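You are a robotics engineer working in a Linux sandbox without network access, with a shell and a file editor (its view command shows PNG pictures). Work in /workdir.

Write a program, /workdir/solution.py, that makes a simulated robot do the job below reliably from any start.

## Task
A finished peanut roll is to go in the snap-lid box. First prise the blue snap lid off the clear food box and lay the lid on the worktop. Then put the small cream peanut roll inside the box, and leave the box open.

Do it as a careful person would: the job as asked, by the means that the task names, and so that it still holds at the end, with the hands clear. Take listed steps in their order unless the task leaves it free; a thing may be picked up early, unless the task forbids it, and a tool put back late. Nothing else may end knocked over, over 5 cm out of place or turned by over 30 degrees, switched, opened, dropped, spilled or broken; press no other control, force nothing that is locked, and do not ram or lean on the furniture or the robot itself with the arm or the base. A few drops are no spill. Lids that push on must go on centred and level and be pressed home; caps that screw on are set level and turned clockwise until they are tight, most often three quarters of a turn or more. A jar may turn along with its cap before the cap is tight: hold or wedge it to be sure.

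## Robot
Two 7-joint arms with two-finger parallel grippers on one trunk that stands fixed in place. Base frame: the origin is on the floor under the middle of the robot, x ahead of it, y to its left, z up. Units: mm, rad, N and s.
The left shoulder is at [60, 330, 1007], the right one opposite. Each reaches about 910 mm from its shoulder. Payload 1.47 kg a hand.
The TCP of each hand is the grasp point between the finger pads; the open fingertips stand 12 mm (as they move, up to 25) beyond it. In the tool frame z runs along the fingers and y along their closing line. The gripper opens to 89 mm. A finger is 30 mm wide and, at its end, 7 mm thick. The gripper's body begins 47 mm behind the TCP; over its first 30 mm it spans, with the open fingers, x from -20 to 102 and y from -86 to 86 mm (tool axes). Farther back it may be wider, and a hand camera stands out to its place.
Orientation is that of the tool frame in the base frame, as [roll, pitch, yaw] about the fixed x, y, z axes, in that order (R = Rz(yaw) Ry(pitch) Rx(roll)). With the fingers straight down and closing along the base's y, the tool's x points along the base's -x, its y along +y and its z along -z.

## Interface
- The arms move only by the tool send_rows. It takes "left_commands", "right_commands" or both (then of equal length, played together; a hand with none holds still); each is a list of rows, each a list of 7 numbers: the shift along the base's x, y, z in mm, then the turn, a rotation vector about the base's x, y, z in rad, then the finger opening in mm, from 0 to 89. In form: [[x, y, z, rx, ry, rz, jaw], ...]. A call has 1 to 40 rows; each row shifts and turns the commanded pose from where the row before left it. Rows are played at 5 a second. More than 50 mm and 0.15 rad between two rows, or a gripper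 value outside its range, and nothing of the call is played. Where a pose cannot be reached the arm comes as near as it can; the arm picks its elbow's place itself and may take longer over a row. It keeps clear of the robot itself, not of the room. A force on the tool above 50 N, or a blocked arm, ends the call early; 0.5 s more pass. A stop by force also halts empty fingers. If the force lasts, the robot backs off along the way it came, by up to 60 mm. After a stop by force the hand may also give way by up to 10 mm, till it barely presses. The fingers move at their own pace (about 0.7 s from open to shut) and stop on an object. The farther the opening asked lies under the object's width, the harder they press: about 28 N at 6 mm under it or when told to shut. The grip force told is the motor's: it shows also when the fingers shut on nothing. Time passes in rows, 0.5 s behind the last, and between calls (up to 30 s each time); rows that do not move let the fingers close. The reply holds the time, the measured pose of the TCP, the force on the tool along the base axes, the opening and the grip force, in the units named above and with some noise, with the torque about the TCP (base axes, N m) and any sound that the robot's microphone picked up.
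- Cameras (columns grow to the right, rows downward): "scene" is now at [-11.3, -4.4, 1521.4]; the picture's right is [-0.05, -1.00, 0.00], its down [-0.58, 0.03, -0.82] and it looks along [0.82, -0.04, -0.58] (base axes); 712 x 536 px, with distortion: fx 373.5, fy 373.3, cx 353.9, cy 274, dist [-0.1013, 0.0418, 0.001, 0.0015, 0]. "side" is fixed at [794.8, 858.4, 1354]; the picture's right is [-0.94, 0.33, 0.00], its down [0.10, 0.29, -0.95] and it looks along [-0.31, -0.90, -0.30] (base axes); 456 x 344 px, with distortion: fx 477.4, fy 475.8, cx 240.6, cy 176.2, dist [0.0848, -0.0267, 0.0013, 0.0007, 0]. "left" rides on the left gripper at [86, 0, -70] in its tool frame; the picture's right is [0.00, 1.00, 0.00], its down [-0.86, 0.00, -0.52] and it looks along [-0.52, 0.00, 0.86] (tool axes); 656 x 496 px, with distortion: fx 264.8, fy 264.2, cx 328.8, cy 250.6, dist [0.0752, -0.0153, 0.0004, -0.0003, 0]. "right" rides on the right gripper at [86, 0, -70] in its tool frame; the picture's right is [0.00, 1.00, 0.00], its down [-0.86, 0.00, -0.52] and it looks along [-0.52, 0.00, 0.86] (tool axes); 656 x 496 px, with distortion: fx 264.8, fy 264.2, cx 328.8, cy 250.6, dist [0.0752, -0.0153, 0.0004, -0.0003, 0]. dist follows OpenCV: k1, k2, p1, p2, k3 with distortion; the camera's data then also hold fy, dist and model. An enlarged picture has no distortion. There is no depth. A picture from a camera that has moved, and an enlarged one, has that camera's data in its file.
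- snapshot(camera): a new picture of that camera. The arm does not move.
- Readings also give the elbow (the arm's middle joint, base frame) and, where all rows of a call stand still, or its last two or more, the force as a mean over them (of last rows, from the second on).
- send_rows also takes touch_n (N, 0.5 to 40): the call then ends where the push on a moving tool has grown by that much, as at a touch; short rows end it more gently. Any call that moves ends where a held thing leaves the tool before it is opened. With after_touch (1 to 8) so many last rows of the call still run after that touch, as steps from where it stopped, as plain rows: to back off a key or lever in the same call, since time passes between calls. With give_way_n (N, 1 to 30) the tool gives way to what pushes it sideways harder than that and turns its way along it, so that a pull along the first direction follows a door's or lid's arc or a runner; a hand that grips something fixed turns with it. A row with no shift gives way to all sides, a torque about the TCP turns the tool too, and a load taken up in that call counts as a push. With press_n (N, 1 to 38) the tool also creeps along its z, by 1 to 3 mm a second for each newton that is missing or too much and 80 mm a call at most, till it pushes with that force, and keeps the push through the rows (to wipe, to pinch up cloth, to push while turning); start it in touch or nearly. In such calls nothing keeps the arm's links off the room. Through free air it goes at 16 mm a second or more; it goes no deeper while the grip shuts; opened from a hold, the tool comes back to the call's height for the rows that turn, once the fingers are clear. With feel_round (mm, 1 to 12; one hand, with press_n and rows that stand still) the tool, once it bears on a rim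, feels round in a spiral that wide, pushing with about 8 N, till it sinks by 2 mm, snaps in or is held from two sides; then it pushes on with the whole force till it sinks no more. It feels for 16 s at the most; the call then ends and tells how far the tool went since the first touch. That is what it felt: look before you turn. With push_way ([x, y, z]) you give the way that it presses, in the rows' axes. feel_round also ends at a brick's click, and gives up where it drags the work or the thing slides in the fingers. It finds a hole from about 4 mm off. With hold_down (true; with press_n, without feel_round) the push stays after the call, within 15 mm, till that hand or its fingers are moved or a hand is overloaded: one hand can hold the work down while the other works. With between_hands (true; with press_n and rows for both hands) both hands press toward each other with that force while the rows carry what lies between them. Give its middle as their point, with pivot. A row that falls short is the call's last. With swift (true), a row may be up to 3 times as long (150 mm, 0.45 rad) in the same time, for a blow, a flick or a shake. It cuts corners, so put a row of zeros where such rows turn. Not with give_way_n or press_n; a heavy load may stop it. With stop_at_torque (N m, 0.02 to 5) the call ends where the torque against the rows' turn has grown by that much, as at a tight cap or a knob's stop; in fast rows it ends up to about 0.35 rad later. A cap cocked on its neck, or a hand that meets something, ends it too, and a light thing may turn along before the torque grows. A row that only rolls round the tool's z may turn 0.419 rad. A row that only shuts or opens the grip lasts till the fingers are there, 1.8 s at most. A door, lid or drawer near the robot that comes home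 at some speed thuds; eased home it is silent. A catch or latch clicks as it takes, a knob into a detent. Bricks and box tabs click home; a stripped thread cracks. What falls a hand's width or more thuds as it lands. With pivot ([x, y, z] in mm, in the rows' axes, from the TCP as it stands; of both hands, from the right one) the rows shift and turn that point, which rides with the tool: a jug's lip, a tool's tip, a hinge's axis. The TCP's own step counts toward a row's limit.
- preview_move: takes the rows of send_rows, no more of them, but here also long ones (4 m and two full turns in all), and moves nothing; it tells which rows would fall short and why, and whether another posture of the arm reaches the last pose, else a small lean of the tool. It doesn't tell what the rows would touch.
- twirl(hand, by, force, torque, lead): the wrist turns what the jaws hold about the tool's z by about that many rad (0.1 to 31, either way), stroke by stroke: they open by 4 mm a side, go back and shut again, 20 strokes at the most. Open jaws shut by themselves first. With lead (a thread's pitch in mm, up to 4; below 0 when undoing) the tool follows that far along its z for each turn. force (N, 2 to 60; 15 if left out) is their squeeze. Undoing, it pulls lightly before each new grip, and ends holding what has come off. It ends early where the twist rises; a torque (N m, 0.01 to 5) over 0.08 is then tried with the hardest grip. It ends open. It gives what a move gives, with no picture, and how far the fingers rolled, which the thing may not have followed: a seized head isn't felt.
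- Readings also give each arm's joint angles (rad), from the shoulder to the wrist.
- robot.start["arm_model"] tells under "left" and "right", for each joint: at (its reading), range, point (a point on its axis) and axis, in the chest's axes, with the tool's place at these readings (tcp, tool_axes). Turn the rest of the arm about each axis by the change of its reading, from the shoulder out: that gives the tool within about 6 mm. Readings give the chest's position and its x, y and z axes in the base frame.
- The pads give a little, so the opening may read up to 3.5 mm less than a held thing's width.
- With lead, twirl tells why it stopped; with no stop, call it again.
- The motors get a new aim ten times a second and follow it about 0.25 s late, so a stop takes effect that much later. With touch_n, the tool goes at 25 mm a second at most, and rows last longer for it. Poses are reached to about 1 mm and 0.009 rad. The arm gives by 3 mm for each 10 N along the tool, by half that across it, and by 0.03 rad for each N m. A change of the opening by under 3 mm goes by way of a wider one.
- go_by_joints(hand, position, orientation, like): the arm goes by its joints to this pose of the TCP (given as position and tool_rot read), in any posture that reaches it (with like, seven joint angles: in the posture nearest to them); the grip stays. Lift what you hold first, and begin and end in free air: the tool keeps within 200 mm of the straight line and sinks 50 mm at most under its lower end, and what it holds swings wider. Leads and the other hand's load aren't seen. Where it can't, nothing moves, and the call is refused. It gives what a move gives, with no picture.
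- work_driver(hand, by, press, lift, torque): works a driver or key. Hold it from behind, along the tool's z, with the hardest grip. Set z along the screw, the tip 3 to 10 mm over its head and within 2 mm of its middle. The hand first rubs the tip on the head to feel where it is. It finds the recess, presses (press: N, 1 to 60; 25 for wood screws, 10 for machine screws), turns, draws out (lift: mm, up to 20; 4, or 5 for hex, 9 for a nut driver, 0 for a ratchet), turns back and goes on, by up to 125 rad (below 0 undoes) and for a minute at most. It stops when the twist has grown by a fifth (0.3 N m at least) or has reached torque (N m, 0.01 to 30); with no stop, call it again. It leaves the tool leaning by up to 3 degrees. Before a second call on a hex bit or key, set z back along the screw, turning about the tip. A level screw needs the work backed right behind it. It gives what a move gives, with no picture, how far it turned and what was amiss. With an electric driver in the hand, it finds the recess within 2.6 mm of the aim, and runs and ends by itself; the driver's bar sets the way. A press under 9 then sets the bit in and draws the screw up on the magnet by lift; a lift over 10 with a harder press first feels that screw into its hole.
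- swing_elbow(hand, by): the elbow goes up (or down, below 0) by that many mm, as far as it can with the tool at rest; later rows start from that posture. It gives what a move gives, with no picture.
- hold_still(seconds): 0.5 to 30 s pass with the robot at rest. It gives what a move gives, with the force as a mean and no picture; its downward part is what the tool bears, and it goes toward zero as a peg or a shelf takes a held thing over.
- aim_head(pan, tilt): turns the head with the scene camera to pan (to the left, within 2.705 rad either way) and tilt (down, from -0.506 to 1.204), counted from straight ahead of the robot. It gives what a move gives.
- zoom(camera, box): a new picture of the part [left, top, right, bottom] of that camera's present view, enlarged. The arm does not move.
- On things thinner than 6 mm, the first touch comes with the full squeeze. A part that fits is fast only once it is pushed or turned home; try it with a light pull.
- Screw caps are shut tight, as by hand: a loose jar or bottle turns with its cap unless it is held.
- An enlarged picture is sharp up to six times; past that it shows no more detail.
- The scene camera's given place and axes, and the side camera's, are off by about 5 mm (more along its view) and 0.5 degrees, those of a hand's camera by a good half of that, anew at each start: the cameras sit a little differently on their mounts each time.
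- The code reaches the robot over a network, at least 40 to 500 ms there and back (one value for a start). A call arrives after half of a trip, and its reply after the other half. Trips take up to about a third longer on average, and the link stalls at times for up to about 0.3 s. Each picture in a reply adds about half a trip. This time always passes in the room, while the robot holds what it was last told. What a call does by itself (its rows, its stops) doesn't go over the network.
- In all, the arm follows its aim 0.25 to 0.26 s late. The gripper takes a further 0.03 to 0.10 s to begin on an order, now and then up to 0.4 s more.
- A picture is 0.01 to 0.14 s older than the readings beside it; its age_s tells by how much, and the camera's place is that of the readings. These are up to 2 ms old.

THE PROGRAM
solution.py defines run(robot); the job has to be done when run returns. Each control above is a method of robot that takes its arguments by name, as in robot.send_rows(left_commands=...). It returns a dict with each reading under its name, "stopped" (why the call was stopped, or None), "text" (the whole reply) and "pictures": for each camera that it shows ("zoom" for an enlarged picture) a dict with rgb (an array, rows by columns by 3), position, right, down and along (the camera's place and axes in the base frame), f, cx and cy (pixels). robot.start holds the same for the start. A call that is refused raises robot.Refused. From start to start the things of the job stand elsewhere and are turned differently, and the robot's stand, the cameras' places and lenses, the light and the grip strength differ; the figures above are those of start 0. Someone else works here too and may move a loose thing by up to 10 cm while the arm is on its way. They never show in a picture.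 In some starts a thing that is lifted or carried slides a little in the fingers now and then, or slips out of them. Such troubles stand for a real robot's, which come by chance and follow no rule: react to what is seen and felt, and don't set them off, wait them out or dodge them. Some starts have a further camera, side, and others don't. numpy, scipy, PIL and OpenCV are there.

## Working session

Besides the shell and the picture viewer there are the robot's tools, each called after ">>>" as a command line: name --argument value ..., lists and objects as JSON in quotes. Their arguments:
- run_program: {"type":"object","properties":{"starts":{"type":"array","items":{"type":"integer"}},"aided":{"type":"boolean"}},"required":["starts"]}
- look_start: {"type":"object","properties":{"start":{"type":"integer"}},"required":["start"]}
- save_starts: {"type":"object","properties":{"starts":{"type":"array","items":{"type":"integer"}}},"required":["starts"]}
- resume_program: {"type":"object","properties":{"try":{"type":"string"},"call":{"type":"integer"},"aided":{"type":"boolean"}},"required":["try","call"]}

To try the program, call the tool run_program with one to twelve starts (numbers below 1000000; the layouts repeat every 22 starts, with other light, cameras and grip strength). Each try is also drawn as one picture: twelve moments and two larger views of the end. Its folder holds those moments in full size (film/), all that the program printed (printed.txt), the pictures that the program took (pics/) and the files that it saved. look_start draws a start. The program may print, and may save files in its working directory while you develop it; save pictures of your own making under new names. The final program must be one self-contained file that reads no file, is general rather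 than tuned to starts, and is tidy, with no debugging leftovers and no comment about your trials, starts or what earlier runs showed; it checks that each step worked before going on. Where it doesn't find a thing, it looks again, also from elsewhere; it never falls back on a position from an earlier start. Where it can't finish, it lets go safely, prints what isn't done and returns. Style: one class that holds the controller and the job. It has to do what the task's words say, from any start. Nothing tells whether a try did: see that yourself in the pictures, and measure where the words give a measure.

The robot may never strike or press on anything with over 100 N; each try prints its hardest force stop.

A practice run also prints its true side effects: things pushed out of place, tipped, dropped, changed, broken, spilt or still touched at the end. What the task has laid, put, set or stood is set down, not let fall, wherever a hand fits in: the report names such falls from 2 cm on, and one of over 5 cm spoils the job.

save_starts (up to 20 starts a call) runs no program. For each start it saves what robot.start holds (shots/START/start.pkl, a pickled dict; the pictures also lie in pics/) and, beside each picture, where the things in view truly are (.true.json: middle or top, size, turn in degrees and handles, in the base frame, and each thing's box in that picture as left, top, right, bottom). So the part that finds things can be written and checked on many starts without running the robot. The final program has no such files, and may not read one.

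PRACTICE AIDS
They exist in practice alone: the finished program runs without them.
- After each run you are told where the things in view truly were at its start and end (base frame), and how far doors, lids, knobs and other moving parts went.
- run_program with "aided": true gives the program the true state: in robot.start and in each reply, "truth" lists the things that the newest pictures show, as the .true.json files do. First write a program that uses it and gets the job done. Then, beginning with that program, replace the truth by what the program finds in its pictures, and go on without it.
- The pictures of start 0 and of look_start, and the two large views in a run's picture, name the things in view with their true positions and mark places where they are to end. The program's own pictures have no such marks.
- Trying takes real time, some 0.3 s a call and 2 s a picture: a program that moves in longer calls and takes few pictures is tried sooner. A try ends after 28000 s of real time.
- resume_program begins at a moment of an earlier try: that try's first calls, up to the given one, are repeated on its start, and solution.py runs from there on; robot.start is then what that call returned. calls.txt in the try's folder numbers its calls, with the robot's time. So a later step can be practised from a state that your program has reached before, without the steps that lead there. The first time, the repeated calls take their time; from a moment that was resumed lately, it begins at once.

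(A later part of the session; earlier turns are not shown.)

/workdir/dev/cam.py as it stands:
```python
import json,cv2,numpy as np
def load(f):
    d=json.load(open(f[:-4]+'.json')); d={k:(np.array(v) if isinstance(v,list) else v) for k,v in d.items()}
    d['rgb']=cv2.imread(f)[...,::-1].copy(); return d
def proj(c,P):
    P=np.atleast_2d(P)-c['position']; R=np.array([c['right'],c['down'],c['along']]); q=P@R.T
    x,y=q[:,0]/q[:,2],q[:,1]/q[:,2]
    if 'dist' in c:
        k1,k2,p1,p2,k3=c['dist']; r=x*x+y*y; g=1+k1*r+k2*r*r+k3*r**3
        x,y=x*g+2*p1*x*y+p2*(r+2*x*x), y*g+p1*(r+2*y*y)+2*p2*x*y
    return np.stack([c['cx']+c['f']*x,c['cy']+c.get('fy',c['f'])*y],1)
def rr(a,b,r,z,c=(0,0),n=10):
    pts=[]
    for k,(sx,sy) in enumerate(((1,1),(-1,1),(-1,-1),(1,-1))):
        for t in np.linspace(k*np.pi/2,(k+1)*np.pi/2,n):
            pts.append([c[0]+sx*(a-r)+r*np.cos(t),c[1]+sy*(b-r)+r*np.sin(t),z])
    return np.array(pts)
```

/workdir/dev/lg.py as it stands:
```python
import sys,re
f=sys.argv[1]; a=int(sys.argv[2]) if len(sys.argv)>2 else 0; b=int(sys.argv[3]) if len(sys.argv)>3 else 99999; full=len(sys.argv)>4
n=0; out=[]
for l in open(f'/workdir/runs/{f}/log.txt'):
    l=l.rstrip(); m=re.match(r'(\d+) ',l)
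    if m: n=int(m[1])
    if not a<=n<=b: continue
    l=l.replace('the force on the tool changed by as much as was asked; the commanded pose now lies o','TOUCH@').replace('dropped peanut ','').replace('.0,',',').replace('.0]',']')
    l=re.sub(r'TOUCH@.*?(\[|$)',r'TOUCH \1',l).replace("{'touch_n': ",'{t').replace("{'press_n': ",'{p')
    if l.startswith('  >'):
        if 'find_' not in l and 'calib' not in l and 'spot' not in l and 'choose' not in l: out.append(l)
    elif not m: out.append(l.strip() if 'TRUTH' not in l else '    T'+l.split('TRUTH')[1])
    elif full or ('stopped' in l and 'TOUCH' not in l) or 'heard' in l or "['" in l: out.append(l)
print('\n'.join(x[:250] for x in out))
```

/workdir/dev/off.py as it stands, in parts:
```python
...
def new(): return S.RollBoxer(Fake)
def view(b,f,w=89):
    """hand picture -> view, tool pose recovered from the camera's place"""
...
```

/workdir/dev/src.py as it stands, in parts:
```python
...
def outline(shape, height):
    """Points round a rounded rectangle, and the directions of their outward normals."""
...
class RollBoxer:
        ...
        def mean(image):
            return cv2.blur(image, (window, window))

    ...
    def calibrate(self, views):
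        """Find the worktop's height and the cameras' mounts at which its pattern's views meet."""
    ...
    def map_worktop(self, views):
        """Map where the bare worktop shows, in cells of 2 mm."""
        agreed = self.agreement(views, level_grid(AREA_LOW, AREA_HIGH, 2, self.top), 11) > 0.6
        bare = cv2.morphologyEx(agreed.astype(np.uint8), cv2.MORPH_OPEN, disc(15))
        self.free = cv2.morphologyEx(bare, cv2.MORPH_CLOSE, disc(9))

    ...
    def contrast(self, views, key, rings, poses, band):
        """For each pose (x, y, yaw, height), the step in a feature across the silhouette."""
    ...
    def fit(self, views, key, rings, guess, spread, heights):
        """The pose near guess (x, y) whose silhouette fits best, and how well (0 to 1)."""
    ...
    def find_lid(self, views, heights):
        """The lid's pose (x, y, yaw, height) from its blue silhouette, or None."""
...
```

```bash
cd /workdir; sed -n 126,215p runs/030_start3003/calls.txt | cut -c1-60 | paste - - - ; cat > solution.py <<'E'
import numpy as np
from scipy.spatial.transform import Rotation
def run(robot):
    r = robot.start
    print([l for l in r['text'].split('\n') if not l.startswith(('chest','head','truth')) and 'joint' not in l and 'elbow' not in l and 'torque' not in l])
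    P=[np.array(r[h+'_position'])+Rotation.from_euler('xyz',r[h+'_tool_rot']).apply([-15,0,24]) for h in ('left','right')]
    print('heels',np.round(P,1).tolist())
    if not r.get('truth'):
        r = robot.snapshot(camera='scene')
    for t in r.get('truth', []):
        if t['name'] in ('lid', 'food box') and t['centre'][0] < 850: print(t['name'], t['centre'], t['yaw'], t['tilt'])
E
python3 dev/lg.py 031_start3003 58 78 1 | cut -c1-220
```

```text
126 205.9 s go_by_joints	127 207.6 s send_rows	128 207.7 s snapshot
129 208.0 s snapshot	130 209.8 s send_rows	131 210.0 s snapshot
132 210.3 s snapshot	133 212.5 s send_rows	134 212.7 s snapshot
135 213.0 s snapshot	136 218.1 s send_rows	137 219.9 s send_rows
138 220.1 s snapshot	139 220.4 s zoom	140 222.9 s send_rows
141 224.4 s send_rows	142 224.6 s snapshot	143 224.9 s snapshot
144 228.3 s send_rows	145 231.3 s send_rows	146 233.0 s send_rows
147 234.5 s send_rows	148 235.6 s send_rows	149 238.2 s send_rows
150 238.4 s snapshot	151 238.7 s snapshot	152 240.6 s send_rows
153 240.7 s snapshot	154 241.0 s snapshot	155 243.2 s send_rows
156 243.4 s snapshot	157 243.7 s snapshot	158 249.2 s send_rows
159 251.1 s send_rows	160 251.3 s snapshot	161 251.6 s zoom
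162 255.0 s send_rows	163 257.2 s send_rows	164 257.4 s snapshot
165 257.7 s snapshot	166 259.0 s send_rows	167 261.7 s send_rows
168 261.9 s snapshot	169 262.2 s snapshot	170 264.0 s send_rows
171 264.2 s snapshot	172 264.5 s snapshot	173 266.7 s send_rows
174 266.9 s snapshot	175 267.2 s snapshot	176 272.7 s send_rows
177 274.6 s send_rows	178 274.8 s snapshot	179 275.1 s zoom
180 277.8 s send_rows	181 279.2 s send_rows	182 279.4 s snapshot
183 279.7 s snapshot	184 281.0 s send_rows	185 283.8 s send_rows
186 284.0 s snapshot	187 284.3 s snapshot	188 286.1 s send_rows
189 286.3 s snapshot	190 286.6 s snapshot	191 288.8 s send_rows
192 289.0 s snapshot	193 289.3 s snapshot	194 294.5 s send_rows
195 296.4 s send_rows	196 296.6 s snapshot	197 296.9 s zoom
198 300.3 s send_rows	199 302.5 s send_rows	200 302.7 s snapshot
201 303.0 s snapshot	202 304.3 s send_rows	203 307.0 s send_rows
204 307.1 s snapshot	205 307.4 s snapshot	206 309.2 s send_rows
207 309.4 s snapshot	208 309.7 s snapshot	209 311.9 s send_rows
210 312.1 s snapshot	211 312.4 s snapshot	212 317.4 s send_rows
213 319.3 s send_rows	214 319.5 s snapshot	215 319.8 s zoom
59 send 101.6 l [593.6, 54.1, 1082.3] F[-0.6, 0.8, -0.4] w0.0/22.8 r [593.1, -161.5, 1083.4] F[-0.4, -0.2, 0] w0.0/23.3
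60 send 103.8 l [594.5, 35.7, 992.1] F[0.2, -0.2, 0.3] w0.0/22.6 r [593.7, -143.9, 992.8] F[0.6, 0.8, 0.8] w0.0/23.1
fit blue [601.3, -54.2, -0.5, 54] 0.64
< find_lid [601.3, -54.2, -0.5, 54]
< lid_spot [579.1, -304.1, -0.5, 9.5]
63 send 107.7 l [594.6, 27.6, 949.3] F[-0.5, 0.3, -0.2] w0.0/22.8 r [593.3, -136.3, 949.1] F[0, -0.8, -1.1] w0.0/22.4 {t3}
64 send 110.5 l [594.6, 13.4, 952.3] F[0.3, 0.8, 0.1] w0.0/21.6 r [593.8, -122, 952.5] F[0.2, -0.8, -0.2] w0.0/22.4 {t2} stopped in row 11 (right hand): TOUCH 
65 send 112.2 l [596.5, 13.2, 953.8] F[0.4, 6.7, -0.7] w0.0/22.0 r [594.6, -121.5, 953.3] F[-0.5, -7, -0.7] w0.0/22.9 {p6}
    T 65 food box [602, -54, 900] 0.0 0
    T 65 lid [602, -54, 932] 0.0 1
66 send 113.2 l [596.8, 13.3, 974.6] F[-0.6, 6.3, -0.4] w0.0/21.8 r [594.6, -121.8, 973.5] F[-1.2, -5.3, -1.3] w0.0/21.9 {p6}
    T 66 lid [602, -54, 952] 0.0 1
67 send 115.9 l [596.2, -96.6, 973.8] F[1.1, 6.8, -0.9] w0.0/22.0 r [593.2, -231.4, 974.3] F[-0.6, -6.9, -0.3] w0.0/22.1 {p6}
    T 67 lid [601, -164, 952] -1.0 0
68 send 119.0 l [573, -236.5, 974.6] F[1.3, 2.9, 0.6] w0.0/22.0 r [571.2, -372, 974] F[-0.2, -1.7, -0.1] w0.0/21.9 {p6}
    T 68 lid [579, -304, 953] 0.0 1
69 send 122.3 l [574, -237.6, 918.2] F[1.2, 0.7, 0.4] w0.0/22.0 r [571.3, -372.5, 918.8] F[-0.1, -0.5, -0.1] w0.0/21.9 {p6, 'touch_n': 4} stopped in row 8 (left hand): TOUCH 
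    T 69 lid [579, -305, 897] -1.0 0
70 send 123.8 l [574.6, -223.7, 918.7] F[0, 0.3, 0.2] w0.0/22.8 r [570.6, -386.3, 919.8] F[0.3, 0.1, 0.2] w0.0/23.2
    T 70 lid [579, -305, 888] -1.0 0
71 send 125.8 l [574.2, -223.1, 1020] F[-0.2, 0.6, 0.2] w0.0/22.8 r [570.6, -385.9, 1021.3] F[0.8, 1.2, 0] w0.0/22.7
< carry_lid None
72 send 129.6 l [499.3, 299.5, 1125.7] F[-0.1, 0.2, -0.6] w88.9/0.0 r [498.9, -299.7, 1128.2] F[0.2, -0.4, 0] w88.5/0.0
75 send 132.7 l [560.1, 229.4, 1127.4] F[-0.2, 0, -0.6] w88.9/0.2 r [559.6, -229.2, 1127.5] F[0.8, 0.3, 0.4] w88.5/0.1
78 send 135.3 l [519, 120.2, 1126.3] F[0.1, 0.1, 0] w88.9/0.1 r [519.3, -119.7, 1127.1] F[0.2, 0.7, 0.4] w88.5/0.2
fit blue [579.2, -305, -0.5, 9.5] 0.9
< find_lid [579.2, -305, -0.5, 9.5]
edge 462
fit veil [602.3, -55.2, 0, 0] 0.61
< find_box [602.3, -55.2, 0]
< pale_spots [[547, -154, 876.1], [488, 238, 876.1], [804, -321, 876.1], [602, 198, 876.1], [504, -108, 876.1], [690, -141, 876.1]]
```

>>> resume_program --try "030_start3003" --call 70 --aided true

```text
start 3003: the program ran to its end; ended at 121 s after 0 calls; force stops 0; side effects: food box/cap is still touched; picture: runs/032_start3003/film.png
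truly, at the start (base frame, mm): food box middle [600.0, -53.0, 900.0], turned 0.0 degrees; frying cupboard worktop top [758.0, -330.0, 870.0], turned -90.0 degrees; dropped peanut roll middle [547.0, -154.0, 875.0], turned -90.0 degrees; lid middle [600.0, -53.0, 929.0], turned 0.0 degrees; kitchen scale tare button middle [512.0, 395.0, 929.0], slid to -0.0 (shut 0.0, open 2.0)
truly, at the end (base frame, mm): food box middle [602.0, -54.0, 900.0], turned 0.0 degrees; frying cupboard worktop top [758.0, -330.0, 870.0], turned -90.0 degrees; dropped peanut roll middle [547.0, -154.0, 875.0], turned -90.0 degrees; lid middle [581.0, -305.0, 936.0], turned -1.0 degrees; colander middle [850.0, -350.0, 932.0], turned 0.0 degrees; fryer basket middle [692.0, -690.0, 1023.0], turned -90.0 degrees; deep fryer middle [758.0, -690.0, 970.0], turned -90.0 degrees; deep fryer heat dial middle [591.0, -755.0, 960.0], turned to 270.0 degrees (shut 270.0, open 0.0); deep fryer cord middle [974.0, -501.0, 904.0]
truly, parts that move: kitchen scale tare button slides from 0 (shut) to 2 (open) mm: -0 at the start, -0 to -0 on the way, -0 at the end; left frying cupboard door turns from 0 (shut) to 108 (open) degrees: 0 at the start, 0 to 0 on the way, 0 at the end; deep fryer heat dial turns from 270 (shut) to 0 (open) degrees: 270 at the start, 270 to 270 on the way, 270 at the end
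['time: 120.8', 'left_position: [576.0, -237.0, 957.4]', 'left_tool_rot: [2.789, 0.161, 1.518]', 'left_wrist_force: [0.5, 2.0, -0.4]', 'left_gripper_width: 0.0', 'left_finger_force: 21.8', 'right_position: [574.1, -372.2, 957.9]', 'right_tool_rot: [-2.787, 0.16, -1.517]', 'right_wrist_force: [1.2, -1.3, -0.2]', 'right_gripper_width: 0.2', 'right_finger_force: 21.8', "stopped in row 4 (left hand): the force on the tool changed by as much as was asked; the commanded pose now lies on the row's line, as far along as the tool got"]
heels [[583.3, -255.8, 937.6], [581.4, -353.4, 938.1]]
food box [602.0, -54.0, 900.0] 0.0 0
lid [582.0, -305.0, 937.0] -1.0 0
```

>>> resume_program --try "030_start3003" --call 71 --aided true

```text
start 3003: the program ran to its end; ended at 122 s after 0 calls; force stops 0; side effects: food box/cap is still touched; picture: runs/033_start3003/film.png
truly, at the start (base frame, mm): food box middle [600.0, -53.0, 900.0], turned 0.0 degrees; frying cupboard worktop top [758.0, -330.0, 870.0], turned -90.0 degrees; dropped peanut roll middle [547.0, -154.0, 875.0], turned -90.0 degrees; lid middle [600.0, -53.0, 929.0], turned 0.0 degrees; kitchen scale tare button middle [512.0, 395.0, 929.0], slid to -0.0 (shut 0.0, open 2.0)
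truly, at the end (base frame, mm): food box middle [602.0, -54.0, 900.0], turned 0.0 degrees; frying cupboard worktop top [758.0, -330.0, 870.0], turned -90.0 degrees; dropped peanut roll middle [547.0, -154.0, 875.0], turned -90.0 degrees; lid middle [582.0, -305.0, 956.0], turned -1.0 degrees; colander middle [850.0, -350.0, 932.0], turned 0.0 degrees; fryer basket middle [692.0, -690.0, 1023.0], turned -90.0 degrees; deep fryer middle [758.0, -690.0, 970.0], turned -90.0 degrees; deep fryer cord middle [974.0, -501.0, 904.0]
truly, parts that move: kitchen scale tare button slides from 0 (shut) to 2 (open) mm: -0 at the start, -0 to -0 on the way, -0 at the end
['time: 121.9', 'left_position: [576.8, -237.5, 975.4]', 'left_tool_rot: [2.791, 0.154, 1.522]', 'left_wrist_force: [0.6, 5.5, -0.8]', 'left_gripper_width: 0.0', 'left_finger_force: 21.8', 'right_position: [574.0, -372.1, 978.2]', 'right_tool_rot: [-2.786, 0.159, -1.52]', 'right_wrist_force: [0.9, -4.8, 0.0]', 'right_gripper_width: 0.2', 'right_finger_force: 21.8']
heels [[584.1, -256.2, 955.4], [581.4, -353.3, 958.4]]
food box [602.0, -54.0, 900.0] 0.0 0
lid [582.0, -305.0, 956.0] -1.0 2
```

>>> resume_program --try "030_start3003" --call 144 --aided true

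```text
start 3003: the program ran to its end; ended at 230 s after 0 calls; force stops 0; side effects: none; picture: runs/034_start3003/film.png
truly, at the start (base frame, mm): food box middle [600.0, -53.0, 900.0], turned 0.0 degrees; frying cupboard worktop top [758.0, -330.0, 870.0], turned -90.0 degrees; dropped peanut roll middle [547.0, -154.0, 875.0], turned -90.0 degrees; lid middle [600.0, -53.0, 929.0], turned 0.0 degrees; kitchen scale tare button middle [512.0, 395.0, 929.0], slid to -0.0 (shut 0.0, open 2.0)
truly, at the end (base frame, mm): food box middle [604.0, -55.0, 900.0], turned 0.0 degrees; frying cupboard worktop top [758.0, -330.0, 870.0], turned -90.0 degrees; dropped peanut roll middle [547.0, -154.0, 875.0], turned -90.0 degrees; lid middle [604.0, -55.0, 931.0], turned -1.0 degrees; colander middle [850.0, -350.0, 932.0], turned 0.0 degrees; kitchen scale tare button middle [512.0, 395.0, 929.0], slid to -0.0 (shut 0.0, open 2.0); kitchen roll middle [958.0, 217.0, 985.0], turned 0.0 degrees; kitchen scale middle [598.0, 450.0, 919.0], turned -90.0 degrees
truly, parts that move: kitchen scale tare button slides from 0 (shut) to 2 (open) mm: -0 at the start, -0 to -0 on the way, -0 at the end; left frying cupboard door turns from 0 (shut) to 108 (open) degrees: 0 at the start, 0 to 0 on the way, 0 at the end
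['time: 229.9', 'left_position: [596.2, 22.1, 960.7]', 'left_tool_rot: [2.789, 0.166, 1.518]', 'left_wrist_force: [0.4, 0.9, -0.5]', 'left_gripper_width: 0.0', 'left_finger_force: 22.5', 'right_position: [597.3, -141.0, 960.7]', 'right_tool_rot: [-2.787, 0.159, -1.505]', 'right_wrist_force: [0.9, -0.1, 0.0]', 'right_gripper_width: 0.2', 'right_finger_force: 22.5']
heels [[603.5, 3.2, 941.0], [604.4, -122.1, 940.9]]
food box [604.0, -55.0, 900.0] 0.0 0
lid [604.0, -55.0, 931.0] -1.0 0
```

>>> resume_program --try "030_start3003" --call 146 --aided true

```text
start 3003: the program ran to its end; ended at 234 s after 0 calls; force stops 0; side effects: none; picture: runs/035_start3003/film.png
truly, at the start (base frame, mm): food box middle [600.0, -53.0, 900.0], turned 0.0 degrees; frying cupboard worktop top [758.0, -330.0, 870.0], turned -90.0 degrees; dropped peanut roll middle [547.0, -154.0, 875.0], turned -90.0 degrees; lid middle [600.0, -53.0, 929.0], turned 0.0 degrees; kitchen scale tare button middle [512.0, 395.0, 929.0], slid to -0.0 (shut 0.0, open 2.0)
truly, at the end (base frame, mm): food box middle [604.0, -55.0, 900.0], turned 0.0 degrees; frying cupboard worktop top [758.0, -330.0, 870.0], turned -90.0 degrees; dropped peanut roll middle [547.0, -154.0, 875.0], turned -90.0 degrees; lid middle [604.0, -55.0, 931.0], turned -1.0 degrees; colander middle [850.0, -350.0, 932.0], turned 0.0 degrees; kitchen scale tare button middle [512.0, 395.0, 929.0], slid to -0.0 (shut 0.0, open 2.0); kitchen roll middle [958.0, 217.0, 985.0], turned 0.0 degrees
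truly, parts that move: kitchen scale tare button slides from 0 (shut) to 2 (open) mm: -0 at the start, -0 to -0 on the way, -0 at the end
['time: 234.4', 'left_position: [596.2, -11.4, 966.6]', 'left_tool_rot: [2.789, 0.166, 1.518]', 'left_wrist_force: [0.4, 0.9, -0.5]', 'left_gripper_width: 0.0', 'left_finger_force: 22.5', 'right_position: [597.2, -107.4, 967.1]', 'right_tool_rot: [-2.787, 0.159, -1.505]', 'right_wrist_force: [0.9, -0.1, 0.0]', 'right_gripper_width: 0.2', 'right_finger_force: 22.5']
heels [[603.5, -30.3, 946.9], [604.3, -88.5, 947.3]]
food box [604.0, -55.0, 900.0] 0.0 0
lid [604.0, -55.0, 931.0] -1.0 0
```

```bash
cd /workdir; python3 - <<'E'
import glob,re
for f in sorted(glob.glob('runs/02[4589]_*/log.txt')):
    L=open(f).read().split('\n')
    out=[]
    for i,l in enumerate(L):
        if 'press_n' in l and 'touch_n' in l:
            F=re.findall(r'F\[([^\]]*)\]',l)
            z=[re.search(r'lid \[([^\]]*)\]',m).group(1) for m in L[i+1:i+3] if 'TRUTH' in m and ' lid ' in m]
            out.append(f"{'T' if 'stopped' in l else '-'} {F[0]}|{F[1]} z={z[0].split(', ')[2] if z else '='}")
            if z: y=z[0].split(', ')[1]
    print(f.split('/')[1][:3]+f.split('/')[1][9:],'y',y,' ; '.join(out).replace(', ',','))
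E
```

```text
0241 y -274.0 - 0.8,6.2,-1.7|0.1,-6.1,-0.2 z=895.0 ; T 1.3,1.1,-0.2|1.4,-0.8,-0.3 z=889.0
024100 y 186.0 - 0.1,6.1,-0.4|0.4,-6.5,-0.2 z=897.0 ; T -0.5,1.1,-0.3|-0.2,-0.9,-1.2 z=889.0
024101 y 35.0 - 0.7,6.7,-0.1|0.3,-6.3,-0.8 z=897.0 ; T -0.1,1.3,-0.1|0.7,-1.0,-0.4 z=888.0
024102 y -270.0 - -0.2,5.6,-0.2|0.0,-6.5,0.8 z=897.0 ; T 0.2,0.2,0.1|-0.2,-0.5,-0.2 z=889.0
024103 y 67.0 - -0.2,7.4,0.5|-0.3,-7.3,-0.4 z=895.0 ; T -0.4,1.1,-0.6|0.0,-1.4,-0.9 z=888.0
024104 y -281.0 - 0.3,5.7,0.1|0.2,-5.8,-0.9 z=896.0 ; T 0.2,0.4,-0.5|-0.2,-1.1,0.3 z=889.0
024105 y -276.0 - 0.3,6.0,0.6|-0.2,-6.9,0.0 z=895.0 ; T 0.2,0.7,-0.1|-0.7,-1.5,-0.7 z=889.0
024106 y 226.0 - 0.3,6.7,0.5|-0.3,-6.3,-0.1 z=896.0 ; T 0.4,1.2,0.3|0.5,-1.3,-0.8 z=889.0
024107 y -4.0 - -0.6,5.8,-0.4|0.6,-6.3,0.3 z=898.0 ; T -0.4,1.1,0.1|0.0,-0.3,0.5 z=888.0
024110 y 2.0 - -0.5,5.8,-0.2|-0.5,-5.8,0.5 z=898.0 ; T -0.5,-0.5,0.3|-0.2,-1.4,0.1 z=888.0
02418 y -332.0 - 0.3,6.2,-0.9|0.0,-6.0,0.0 z=896.0 ; T -1.0,1.3,0.5|0.2,-1.4,-0.4 z=889.0
02423 y -272.0 - 0.7,7.0,0.6|-0.1,-6.7,-0.6 z=896.0 ; T -0.5,1.7,0.6|0.2,-0.8,0.1 z=889.0
0251001 y -294.0 - -0.1,6.1,0.5|-0.2,-5.7,0.1 z=895.0 ; T -0.1,0.5,-0.4|0.8,-0.3,0.0 z=889.0
0251002 y 179.0 - 0.6,6.3,0.9|0.3,-6.3,-0.4 z=896.0 ; T -0.6,0.0,0.8|0.5,-1.6,-0.6 z=889.0
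0251003 y 36.0 - 0.0,6.9,-0.3|-1.1,-6.3,0.1 z=899.0 ; T 0.7,0.9,0.3|0.3,-1.1,-0.6 z=888.0
0251004 y -267.0 - -0.3,6.9,-0.1|0.7,-6.4,0.4 z=895.0 ; T 0.2,1.0,-0.7|0.1,-2.1,0.5 z=889.0
0251005 y 68.0 - -0.5,6.2,-0.2|-0.4,-6.2,0.0 z=896.0 ; T -0.5,1.1,0.1|0.4,-1.2,-0.4 z=889.0
0251006 y -279.0 - -0.2,5.4,-0.9|-0.2,-5.8,0.0 z=895.0 ; T -0.8,0.7,-0.2|-0.2,-0.6,-0.6 z=888.0
0251007 y -281.0 - 1.0,5.4,-0.4|0.1,-6.8,-0.1 z=897.0 ; T 0.2,1.3,-0.3|-0.2,-2.1,-1.0 z=889.0
0251008 y -332.0 - 0.2,5.6,0.0|0.1,-5.4,0.6 z=898.0 ; T 0.8,1.1,0.8|-0.5,-1.0,-0.2 z=889.0
0251009 y -2.0 - -0.1,7.1,-0.7|0.0,-6.2,0.0 z=896.0 ; T -1.0,0.7,0.6|-0.2,-1.5,0.3 z=888.0
0251012 y 54.0 - 0.7,6.8,0.1|0.5,-5.8,0.4 z=897.0 ; T -0.2,1.0,0.6|-0.5,-0.9,0.7 z=888.0
0251014 y -132.0 - -1.1,6.1,-1.1|-1.1,-5.9,-1.2 z=896.0 ; T 0.2,0.9,0.4|-0.6,-1.6,-0.4 z=889.0
025107 y -5.0 - 0.3,5.8,-0.4|0.8,-6.0,0.4 z=897.0 ; T 0.3,-0.3,-0.3|-0.1,-1.2,0.1 z=889.0
0280 y 3.0 - 0.2,6.8,0.1|0.2,-6.6,0.0 z=896.0 ; T -0.7,0.9,0.4|-0.3,-0.5,0.0 z=888.0
0281 y -272.0 T 0.2,1.0,0.3|0.1,-2.1,0.1 z=929.0 ; T -0.3,0.1,-0.5|0.1,-0.9,0.1 z=929.0 ; - -0.5,7.4,0.6|-0.5,-5.6,-0.1 z=896.0 ; T 0.0,1.2,-0.9|-0.4,-0.7,-0.6 z=889.0
02812 y 96.0 - 0.8,6.5,0.1|0.6,-6.7,0.4 z=897.0 ; T 0.3,1.0,0.0|-0.1,-1.0,0.2 z=890.0
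02814 y -273.0 - -0.1,5.9,0.0|0.3,-6.2,0.0 z=895.0 ; T 0.0,1.1,-0.7|0.5,-0.6,-0.1 z=889.0
0282 y -91.0 - -0.8,5.4,-0.1|0.0,-5.8,0.0 z=896.0 ; T 0.1,0.5,-0.4|-0.8,-0.9,-0.1 z=889.0
0283 y 87.0 - -3.4,5.3,-1.3|2.5,-5.4,-0.6 z=897.0 ; T -0.4,0.7,0.7|0.2,-1.2,0.3 z=888.0
0284 y 87.0 
0285 y 15.0 - -0.4,5.3,0.2|-1.0,-5.7,0.5 z=895.0 ; T 0.4,1.0,0.2|1.0,-0.9,-0.9 z=888.0
0286 y 150.0 - -0.4,5.6,-0.6|0.1,-6.2,0.3 z=897.0 ; T -0.7,1.1,0.2|-0.2,-0.6,0.4 z=888.0
0287 y -268.0 - -0.4,6.9,-0.5|0.7,-6.0,-0.2 z=895.0 ; T 0.4,0.7,0.2|0.1,-1.4,-0.8 z=889.0
0288 y 129.0 - 0.3,6.8,-0.3|0.3,-6.4,-0.5 z=897.0 ; T 0.3,-0.3,0.4|0.2,-2.7,-0.3 z=889.0
0289 y 54.0 - 0.8,6.1,0.3|0.9,-6.2,-0.2 z=896.0 ; T -0.2,0.8,0.6|-0.4,-1.0,-0.4 z=888.0
0290 y -300.0 - 1.4,5.5,0.5|-1.6,-6.4,0.2 z=897.0 ; T 1.2,0.9,-0.2|0.0,-0.9,0.0 z=888.0
0291 y -309.0 - 0.9,6.2,-0.7|-1.7,-5.8,-0.5 z=896.0 ; T 0.4,0.5,-0.2|-1.1,-0.8,-0.4 z=889.0
0292 y -93.0 - -2.2,5.5,0.4|1.7,-5.7,0.1 z=895.0 ; T 0.6,0.7,0.4|-0.5,-1.0,0.3 z=889.0
0293 y -93.0 
0294 y -243.0 - 2.4,6.5,-0.7|-2.1,-5.0,-0.1 z=895.0 ; T 0.4,0.4,0.0|-0.6,-0.9,0.3 z=888.0
0297 y -243.0 
```

```bash
cd /workdir; ls runs/030_start3003/pics | tr '\n' ' ' | cut -c1-1500; echo; cat runs/030_start3003/pics/$(ls runs/030_start3003/pics | grep json | sed -n 3p); echo; python3 - <<'E'
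import glob,re,collections
C=collections.Counter(); Q=[]
for f in sorted(glob.glob('runs/02[3-9]_*/log.txt')):
    L=open(f).read().split('\n')
    for i,l in enumerate(L):
        if l.startswith('   edge'):
            m=re.search(r'find_lid \[([^\]]*)\]',L[i-1])
            if m: C[float(m.group(1).split(',')[3])]+=1
print(sorted(C.items()))
E
cat dev/off.py | head -60
```

```text
000_left.json 000_left.png 000_right.json 000_right.png 000_scene.json 000_scene.png 000_side.json 000_side.png 007_left.json 007_left.png 008_right.json 008_right.png 010_left.json 010_left.png 011_right.json 011_right.png 014_left.json 014_left.png 015_right.json 015_right.png 020_right.json 020_right.png 025_right.json 025_right.png 034_left.json 034_left.png 061_left.json 061_left.png 062_right.json 062_right.png 064_left.json 064_left.png 065_right.json 065_right.png 068_left.json 068_left.png 069_right.json 069_right.png 073_right.json 073_right.png 074_zoom.json 074_zoom.png 078_left.json 078_left.png 079_right.json 079_right.png 096_left.json 096_left.png 097_right.json 097_right.png 100_left.json 100_left.png 101_right.json 101_right.png 103_left.json 103_left.png 104_right.json 104_right.png 109_right.json 109_right.png 113_right.json 113_right.png 121_left.json 121_left.png 155_left.json 155_left.png 156_right.json 156_right.png 158_left.json 158_left.png 159_right.json 159_right.png 161_left.json 161_left.png 162_right.json 162_right.png 166_right.json 166_right.png 167_zoom.json 167_zoom.png 170_left.json 170_left.png 171_right.json 171_right.png 179_left.json 179_left.png 180_right.json 180_right.png 182_left.json 182_left.png 183_right.json 183_right.png 185_left.json 185_left.png 186_right.json 186_right.png 190_right.json 190_right.png 191_zoom.json 191_zoom.png 195_left.json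 195_left.png 196_right.json 196_right.png 199_left.json 199_left.png 200_right.json 

{"position": [-12.5, -8.6, 1519.3], "right": [-0.0956, -0.9954, 0.0], "down": [-0.5942, 0.0571, -0.8023], "along": [0.7986, -0.0767, -0.5969], "f": 377.5, "cx": 353.9, "cy": 274.0, "fy": 377.2, "dist": [-0.1013, 0.0418, 0.001, 0.0015, 0], "model": "radial", "age_s": 0.045}
[(8.5, 1), (9.5, 7), (10.5, 52), (11.5, 64), (12.5, 7), (51.0, 2), (52.0, 52), (53.0, 59), (54.0, 44), (55.0, 1), (63.0, 3)]
import sys,json,glob,time; sys.path.insert(0,'/workdir'); sys.path.insert(0,'/workdir/dev')
import importlib, numpy as np, cv2, pickle
import src as S
from cam import load
from scipy.spatial.transform import Rotation as Rot
T={int(k):v for k,v in json.load(open('/workdir/dev/truth.json')).items()}
class Fake: start=pickle.load(open('/workdir/shots/0/start.pkl','rb'))
def new(): return S.RollBoxer(Fake)
def view(b,f,w=89):
    """hand picture -> view, tool pose recovered from the camera's place"""
    v=load(f); h=f.split('_')[-1][:-4]; b.reading=dict(b.reading)
    for g in S.HANDS: b.reading[g+'_position']=[0,0,-900]
    if h in S.HANDS:
        C=np.array([[0,1,0],[-.8553,0,-.518],[-.518,0,.8553]]); R=np.array([v['right'],v['down'],v['along']]).T@C
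        b.reading[h+'_position']=v['position']-R@[86,0,-70]; b.reading[h+'_tool_rot']=Rot.from_matrix(R).as_euler('xyz'); b.reading[h+'_gripper_width']=w
    return b.prepare(v,h)
```

```bash
cd /workdir; grep -l 'find_lid \[.*63.0\]' runs/02[3-9]_*/log.txt; cd dev; cat > t16.py <<'E'
from off import *
P='/workdir/runs/030_start3003/pics/'
b=new(); b.travel_height=1128
def vs(ns,w=89): return [view(b,glob.glob(P+f'{n:03d}_*.png')[0],w) for n in ns]
V=vs([7,8,10,11,14,15]); b.calibrate(V); b.map_worktop(V); print(b.top)
for ns in ([7,8,10,11,14,15],[61,62,64,65,68,69],[96,97,100,101,103,104],[155,156,158,159,161,162],[179,180,182,183,185,186]):
    V=vs(ns); lid=b.find_lid(V,(9.5,52)); print(ns,lid)
    skirt = S.outline(S.LID_SKIRT, 0); skirt[0][np.abs(skirt[0][:, 1]) < S.TAB_HALF_WIDTH, 2] = -S.TAB_DROP
    rings = [skirt, S.outline(S.LID_SKIRT, 11), S.outline(S.LID_TOP, S.LID_HEIGHT)]
    for h in (46,50,54,58,62,66,70):
        p,q=b.fit(V,'blue',rings,lid,8,(h,)); print('   ',np.round(p,1),round(q,2),round(b.contrast(V,'blue',rings,p[None],1.5)[0],2))
ims=[cv2.imread(glob.glob(P+f'{n:03d}_*.png')[0]) for n in (155,156,158,159,161,162,170,171,195,196)]
ims=[cv2.resize(i,None,fx=.6,fy=.6,interpolation=cv2.INTER_AREA) for i in ims]+[np.zeros_like(cv2.resize(ims[0],None,fx=.6,fy=.6))]*2
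cv2.imwrite('m.jpg',np.vstack([np.hstack(ims[i:i+4]) for i in (0,4,8)]))
E
python3 t16.py
```

```text
runs/026_start2010/log.txt
870.3296993801972
[7, 8, 10, 11, 14, 15] [ 6.00890889e+02 -5.33698421e+01 -5.00000000e-01  5.30000000e+01]
    [ 6.034e+02 -4.640e+01 -5.000e-01  4.600e+01] 0.56 0.34
    [ 6.014e+02 -5.040e+01 -5.000e-01  5.000e+01] 0.64 0.44
    [ 6.009e+02 -5.290e+01 -5.000e-01  5.400e+01] 0.85 0.51
    [601.9 -48.9   0.   58. ] 0.55 0.3
    [602.4 -56.4   6.   62. ] 0.39 0.18
    [602.4 -61.4   6.   66. ] 0.33 0.16
    [603.4 -68.4   1.5  70. ] 0.27 0.14
[61, 62, 64, 65, 68, 69] [ 6.02227917e+02 -5.37540894e+01  5.00000000e-01  5.40000000e+01]
    [ 6.052e+02 -4.630e+01 -5.000e-01  4.600e+01] 0.52 0.31
    [602.7 -50.3   0.   50. ] 0.6 0.42
    [ 6.022e+02 -5.380e+01  5.000e-01  5.400e+01] 0.84 0.61
    [601.7 -50.3   0.   58. ] 0.63 0.34
    [602.2 -51.8   1.   62. ] 0.39 0.21
    [603.7 -62.8   3.   66. ] 0.33 0.19
    [603.7 -62.8   7.5  70. ] 0.29 0.14
[96, 97, 100, 101, 103, 104] [605.46089598 -55.7388003   -1.          66.        ]
    [603.5 -47.7  -1.5  46. ] 0.27 0.15
    [604.  -49.7  -1.   50. ] 0.34 0.19
    [604.5 -51.2  -1.   54. ] 0.47 0.29
    [606.  -47.7  -2.   58. ] 0.59 0.38
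    [605.  -52.2  -1.   62. ] 0.62 0.39
    [605.5 -55.7  -1.   66. ] 0.77 0.51
    [606.  -59.2   0.   70. ] 0.51 0.29
[155, 156, 158, 159, 161, 162] [607.90197318 -59.45054389   0.          66.        ]
    [605.4 -52.    0.   46. ] 0.27 0.15
    [606.4 -53.5   0.   50. ] 0.34 0.18
    [606.9 -55.    1.   54. ] 0.46 0.29
    [ 6.079e+02 -5.150e+01 -5.000e-01  5.800e+01] 0.58 0.38
    [ 6.074e+02 -5.600e+01  5.000e-01  6.200e+01] 0.61 0.41
    [607.9 -59.5   0.   66. ] 0.75 0.52
    [608.4 -62.5   1.   70. ] 0.5 0.29
[179, 180, 182, 183, 185, 186] [608.1103741  -79.93738392   2.          67.        ]
    [606.6 -73.4   2.   46. ] 0.37 0.19
    [607.6 -74.4   2.5  50. ] 0.43 0.26
    [608.1 -66.9   2.5  54. ] 0.45 0.24
    [608.1 -77.4   3.   58. ] 0.42 0.27
    [608.1 -77.4   5.   62. ] 0.52 0.32
    [608.6 -80.4   1.   66. ] 0.72 0.42
    [609.1 -81.9   2.   70. ] 0.5 0.32
```

View /workdir/dev/m.jpg

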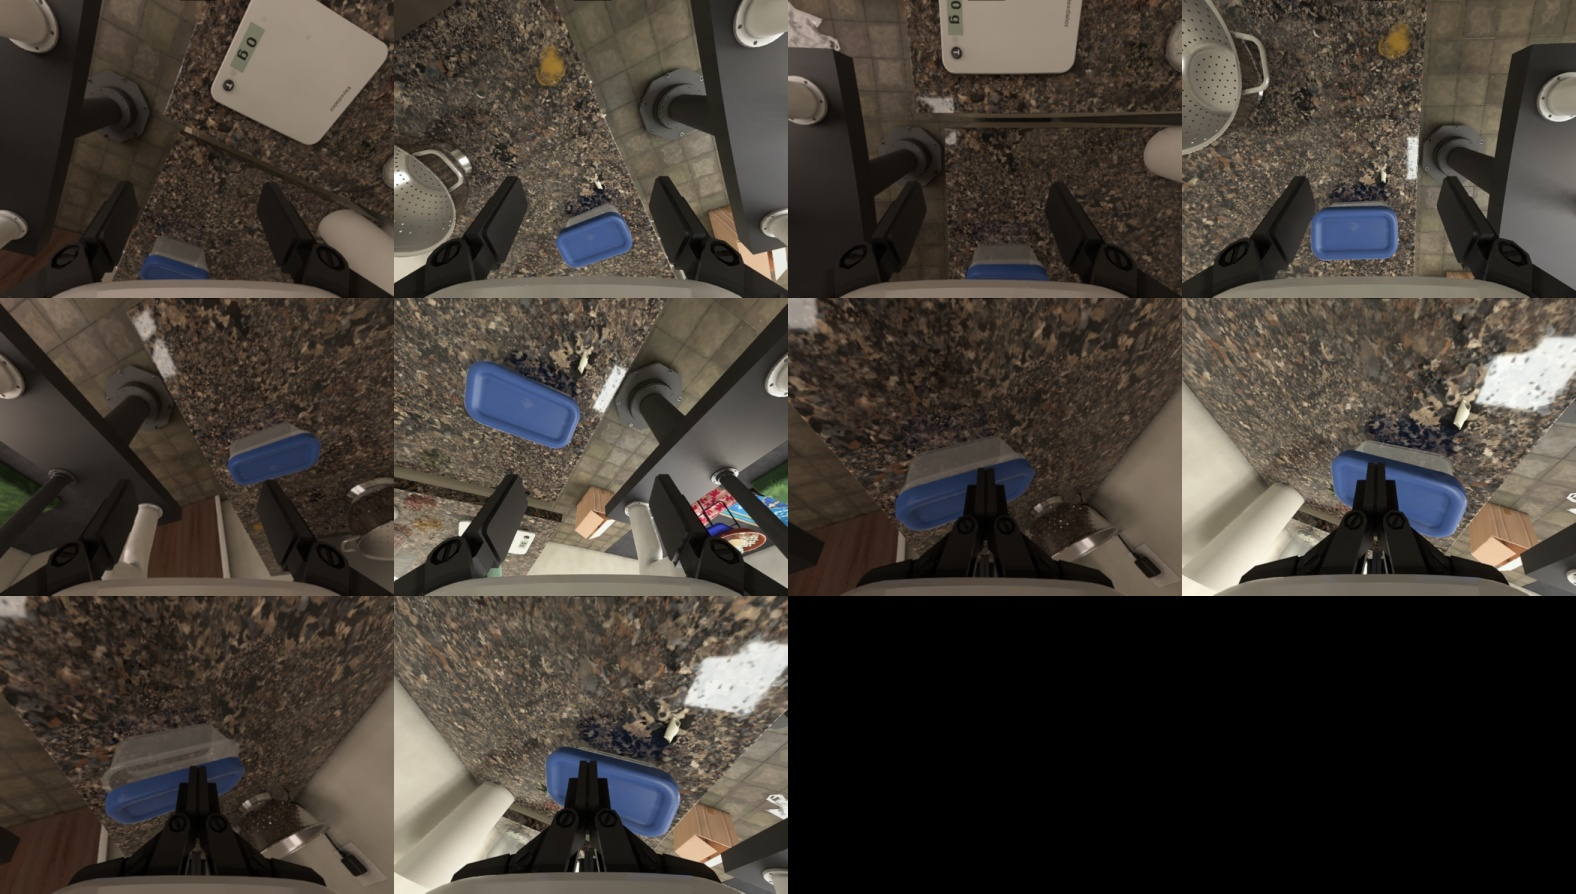

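```bash
cd /workdir; python3 - <<'E'
import glob,re,numpy as np
D=[];P=[]
for f in sorted(glob.glob('runs/0[23][0-9]_*/log.txt')):
    L=open(f).read().split('\n')
    top=[float(l.split()[1]) for l in L if l.startswith('   top ')]
    if not top or f<'runs/024': continue
    last=[l for l in L if 'press_n' in l and 'touch_n' in l]
    if last:
        z=[float(x.split(', ')[2]) for x in re.findall(r' [lr] \[([^\]]*)\]',last[-1])]
        D.append(round(np.mean(z)-19.8-top[0]-16.5,1))
    for l in L:
        if 'press_n' in l and 'stopped' not in l:
            F=[np.linalg.norm(eval(x)) for x in re.findall(r'F(\[[^\]]*\])',l)]
            if min(F)<4.2: P.append((f[5:18],l.split()[0],np.round(F,1).tolist()))
print(sorted(D)); print(P)
E
```

```text
[np.float64(0.2), np.float64(0.5), np.float64(0.6), np.float64(0.6), np.float64(0.8), np.float64(1.1), np.float64(1.1), np.float64(1.2), np.float64(1.2), np.float64(1.2), np.float64(1.2), np.float64(1.3), np.float64(1.3), np.float64(1.4), np.float64(1.5), np.float64(1.6), np.float64(1.6), np.float64(1.7), np.float64(2.0), np.float64(2.0), np.float64(2.1), np.float64(2.1), np.float64(2.1), np.float64(2.2), np.float64(2.2), np.float64(2.2), np.float64(2.3), np.float64(2.3), np.float64(2.3), np.float64(2.4), np.float64(2.4), np.float64(2.5), np.float64(2.5), np.float64(2.6), np.float64(2.6), np.float64(2.7), np.float64(2.8), np.float64(2.9), np.float64(3.1), np.float64(3.1), np.float64(3.1), np.float64(3.1), np.float64(3.3), np.float64(3.3), np.float64(3.3), np.float64(3.3), np.float64(3.4), np.float64(3.6), np.float64(3.7), np.float64(4.0), np.float64(10.6)]
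[('024_start1/lo', '69', [4.2, 3.8]), ('024_start102/', '72', [3.7, 3.6]), ('024_start104/', '70', [2.6, 3.3]), ('024_start105/', '74', [3.6, 4.1]), ('024_start105/', '75', [4.3, 3.5]), ('024_start106/', '70', [3.3, 4.6]), ('024_start18/l', '69', [3.9, 2.7]), ('024_start23/l', '68', [3.1, 4.3]), ('025_start1001', '68', [2.4, 2.2]), ('025_start1004', '69', [3.7, 3.2]), ('025_start1006', '71', [3.5, 2.7]), ('025_start1007', '68', [4.5, 3.7]), ('025_start1007', '69', [2.5, 3.2]), ('025_start1008', '71', [3.4, 4.5]), ('026_start2003', '72', [4.0, 3.0]), ('026_start2006', '81', [4.1, 4.9]), ('026_start2006', '82', [3.1, 3.4]), ('026_start2011', '69', [3.4, 3.2]), ('026_start2012', '71', [5.8, 3.9]), ('026_start2012', '72', [4.1, 5.0]), ('026_start2012', '73', [3.0, 3.2]), ('026_start2013', '70', [2.4, 3.7]), ('026_start2019', '67', [3.0, 2.3]), ('026_start2019', '68', [4.2, 3.5]), ('028_start1/lo', '35', [3.5, 4.3]), ('028_start1/lo', '108', [3.6, 4.2]), ('028_start12/l', '98', [2.3, 3.1]), ('028_start12/l', '99', [2.0, 3.1]), ('028_start14/l', '69', [3.1, 3.4]), ('028_start7/lo', '72', [4.3, 3.8]), ('029_start2/lo', '94', [3.0, 4.2]), ('029_start2/lo', '95', [4.1, 3.3]), ('031_start3003', '68', [3.2, 1.7])]
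```

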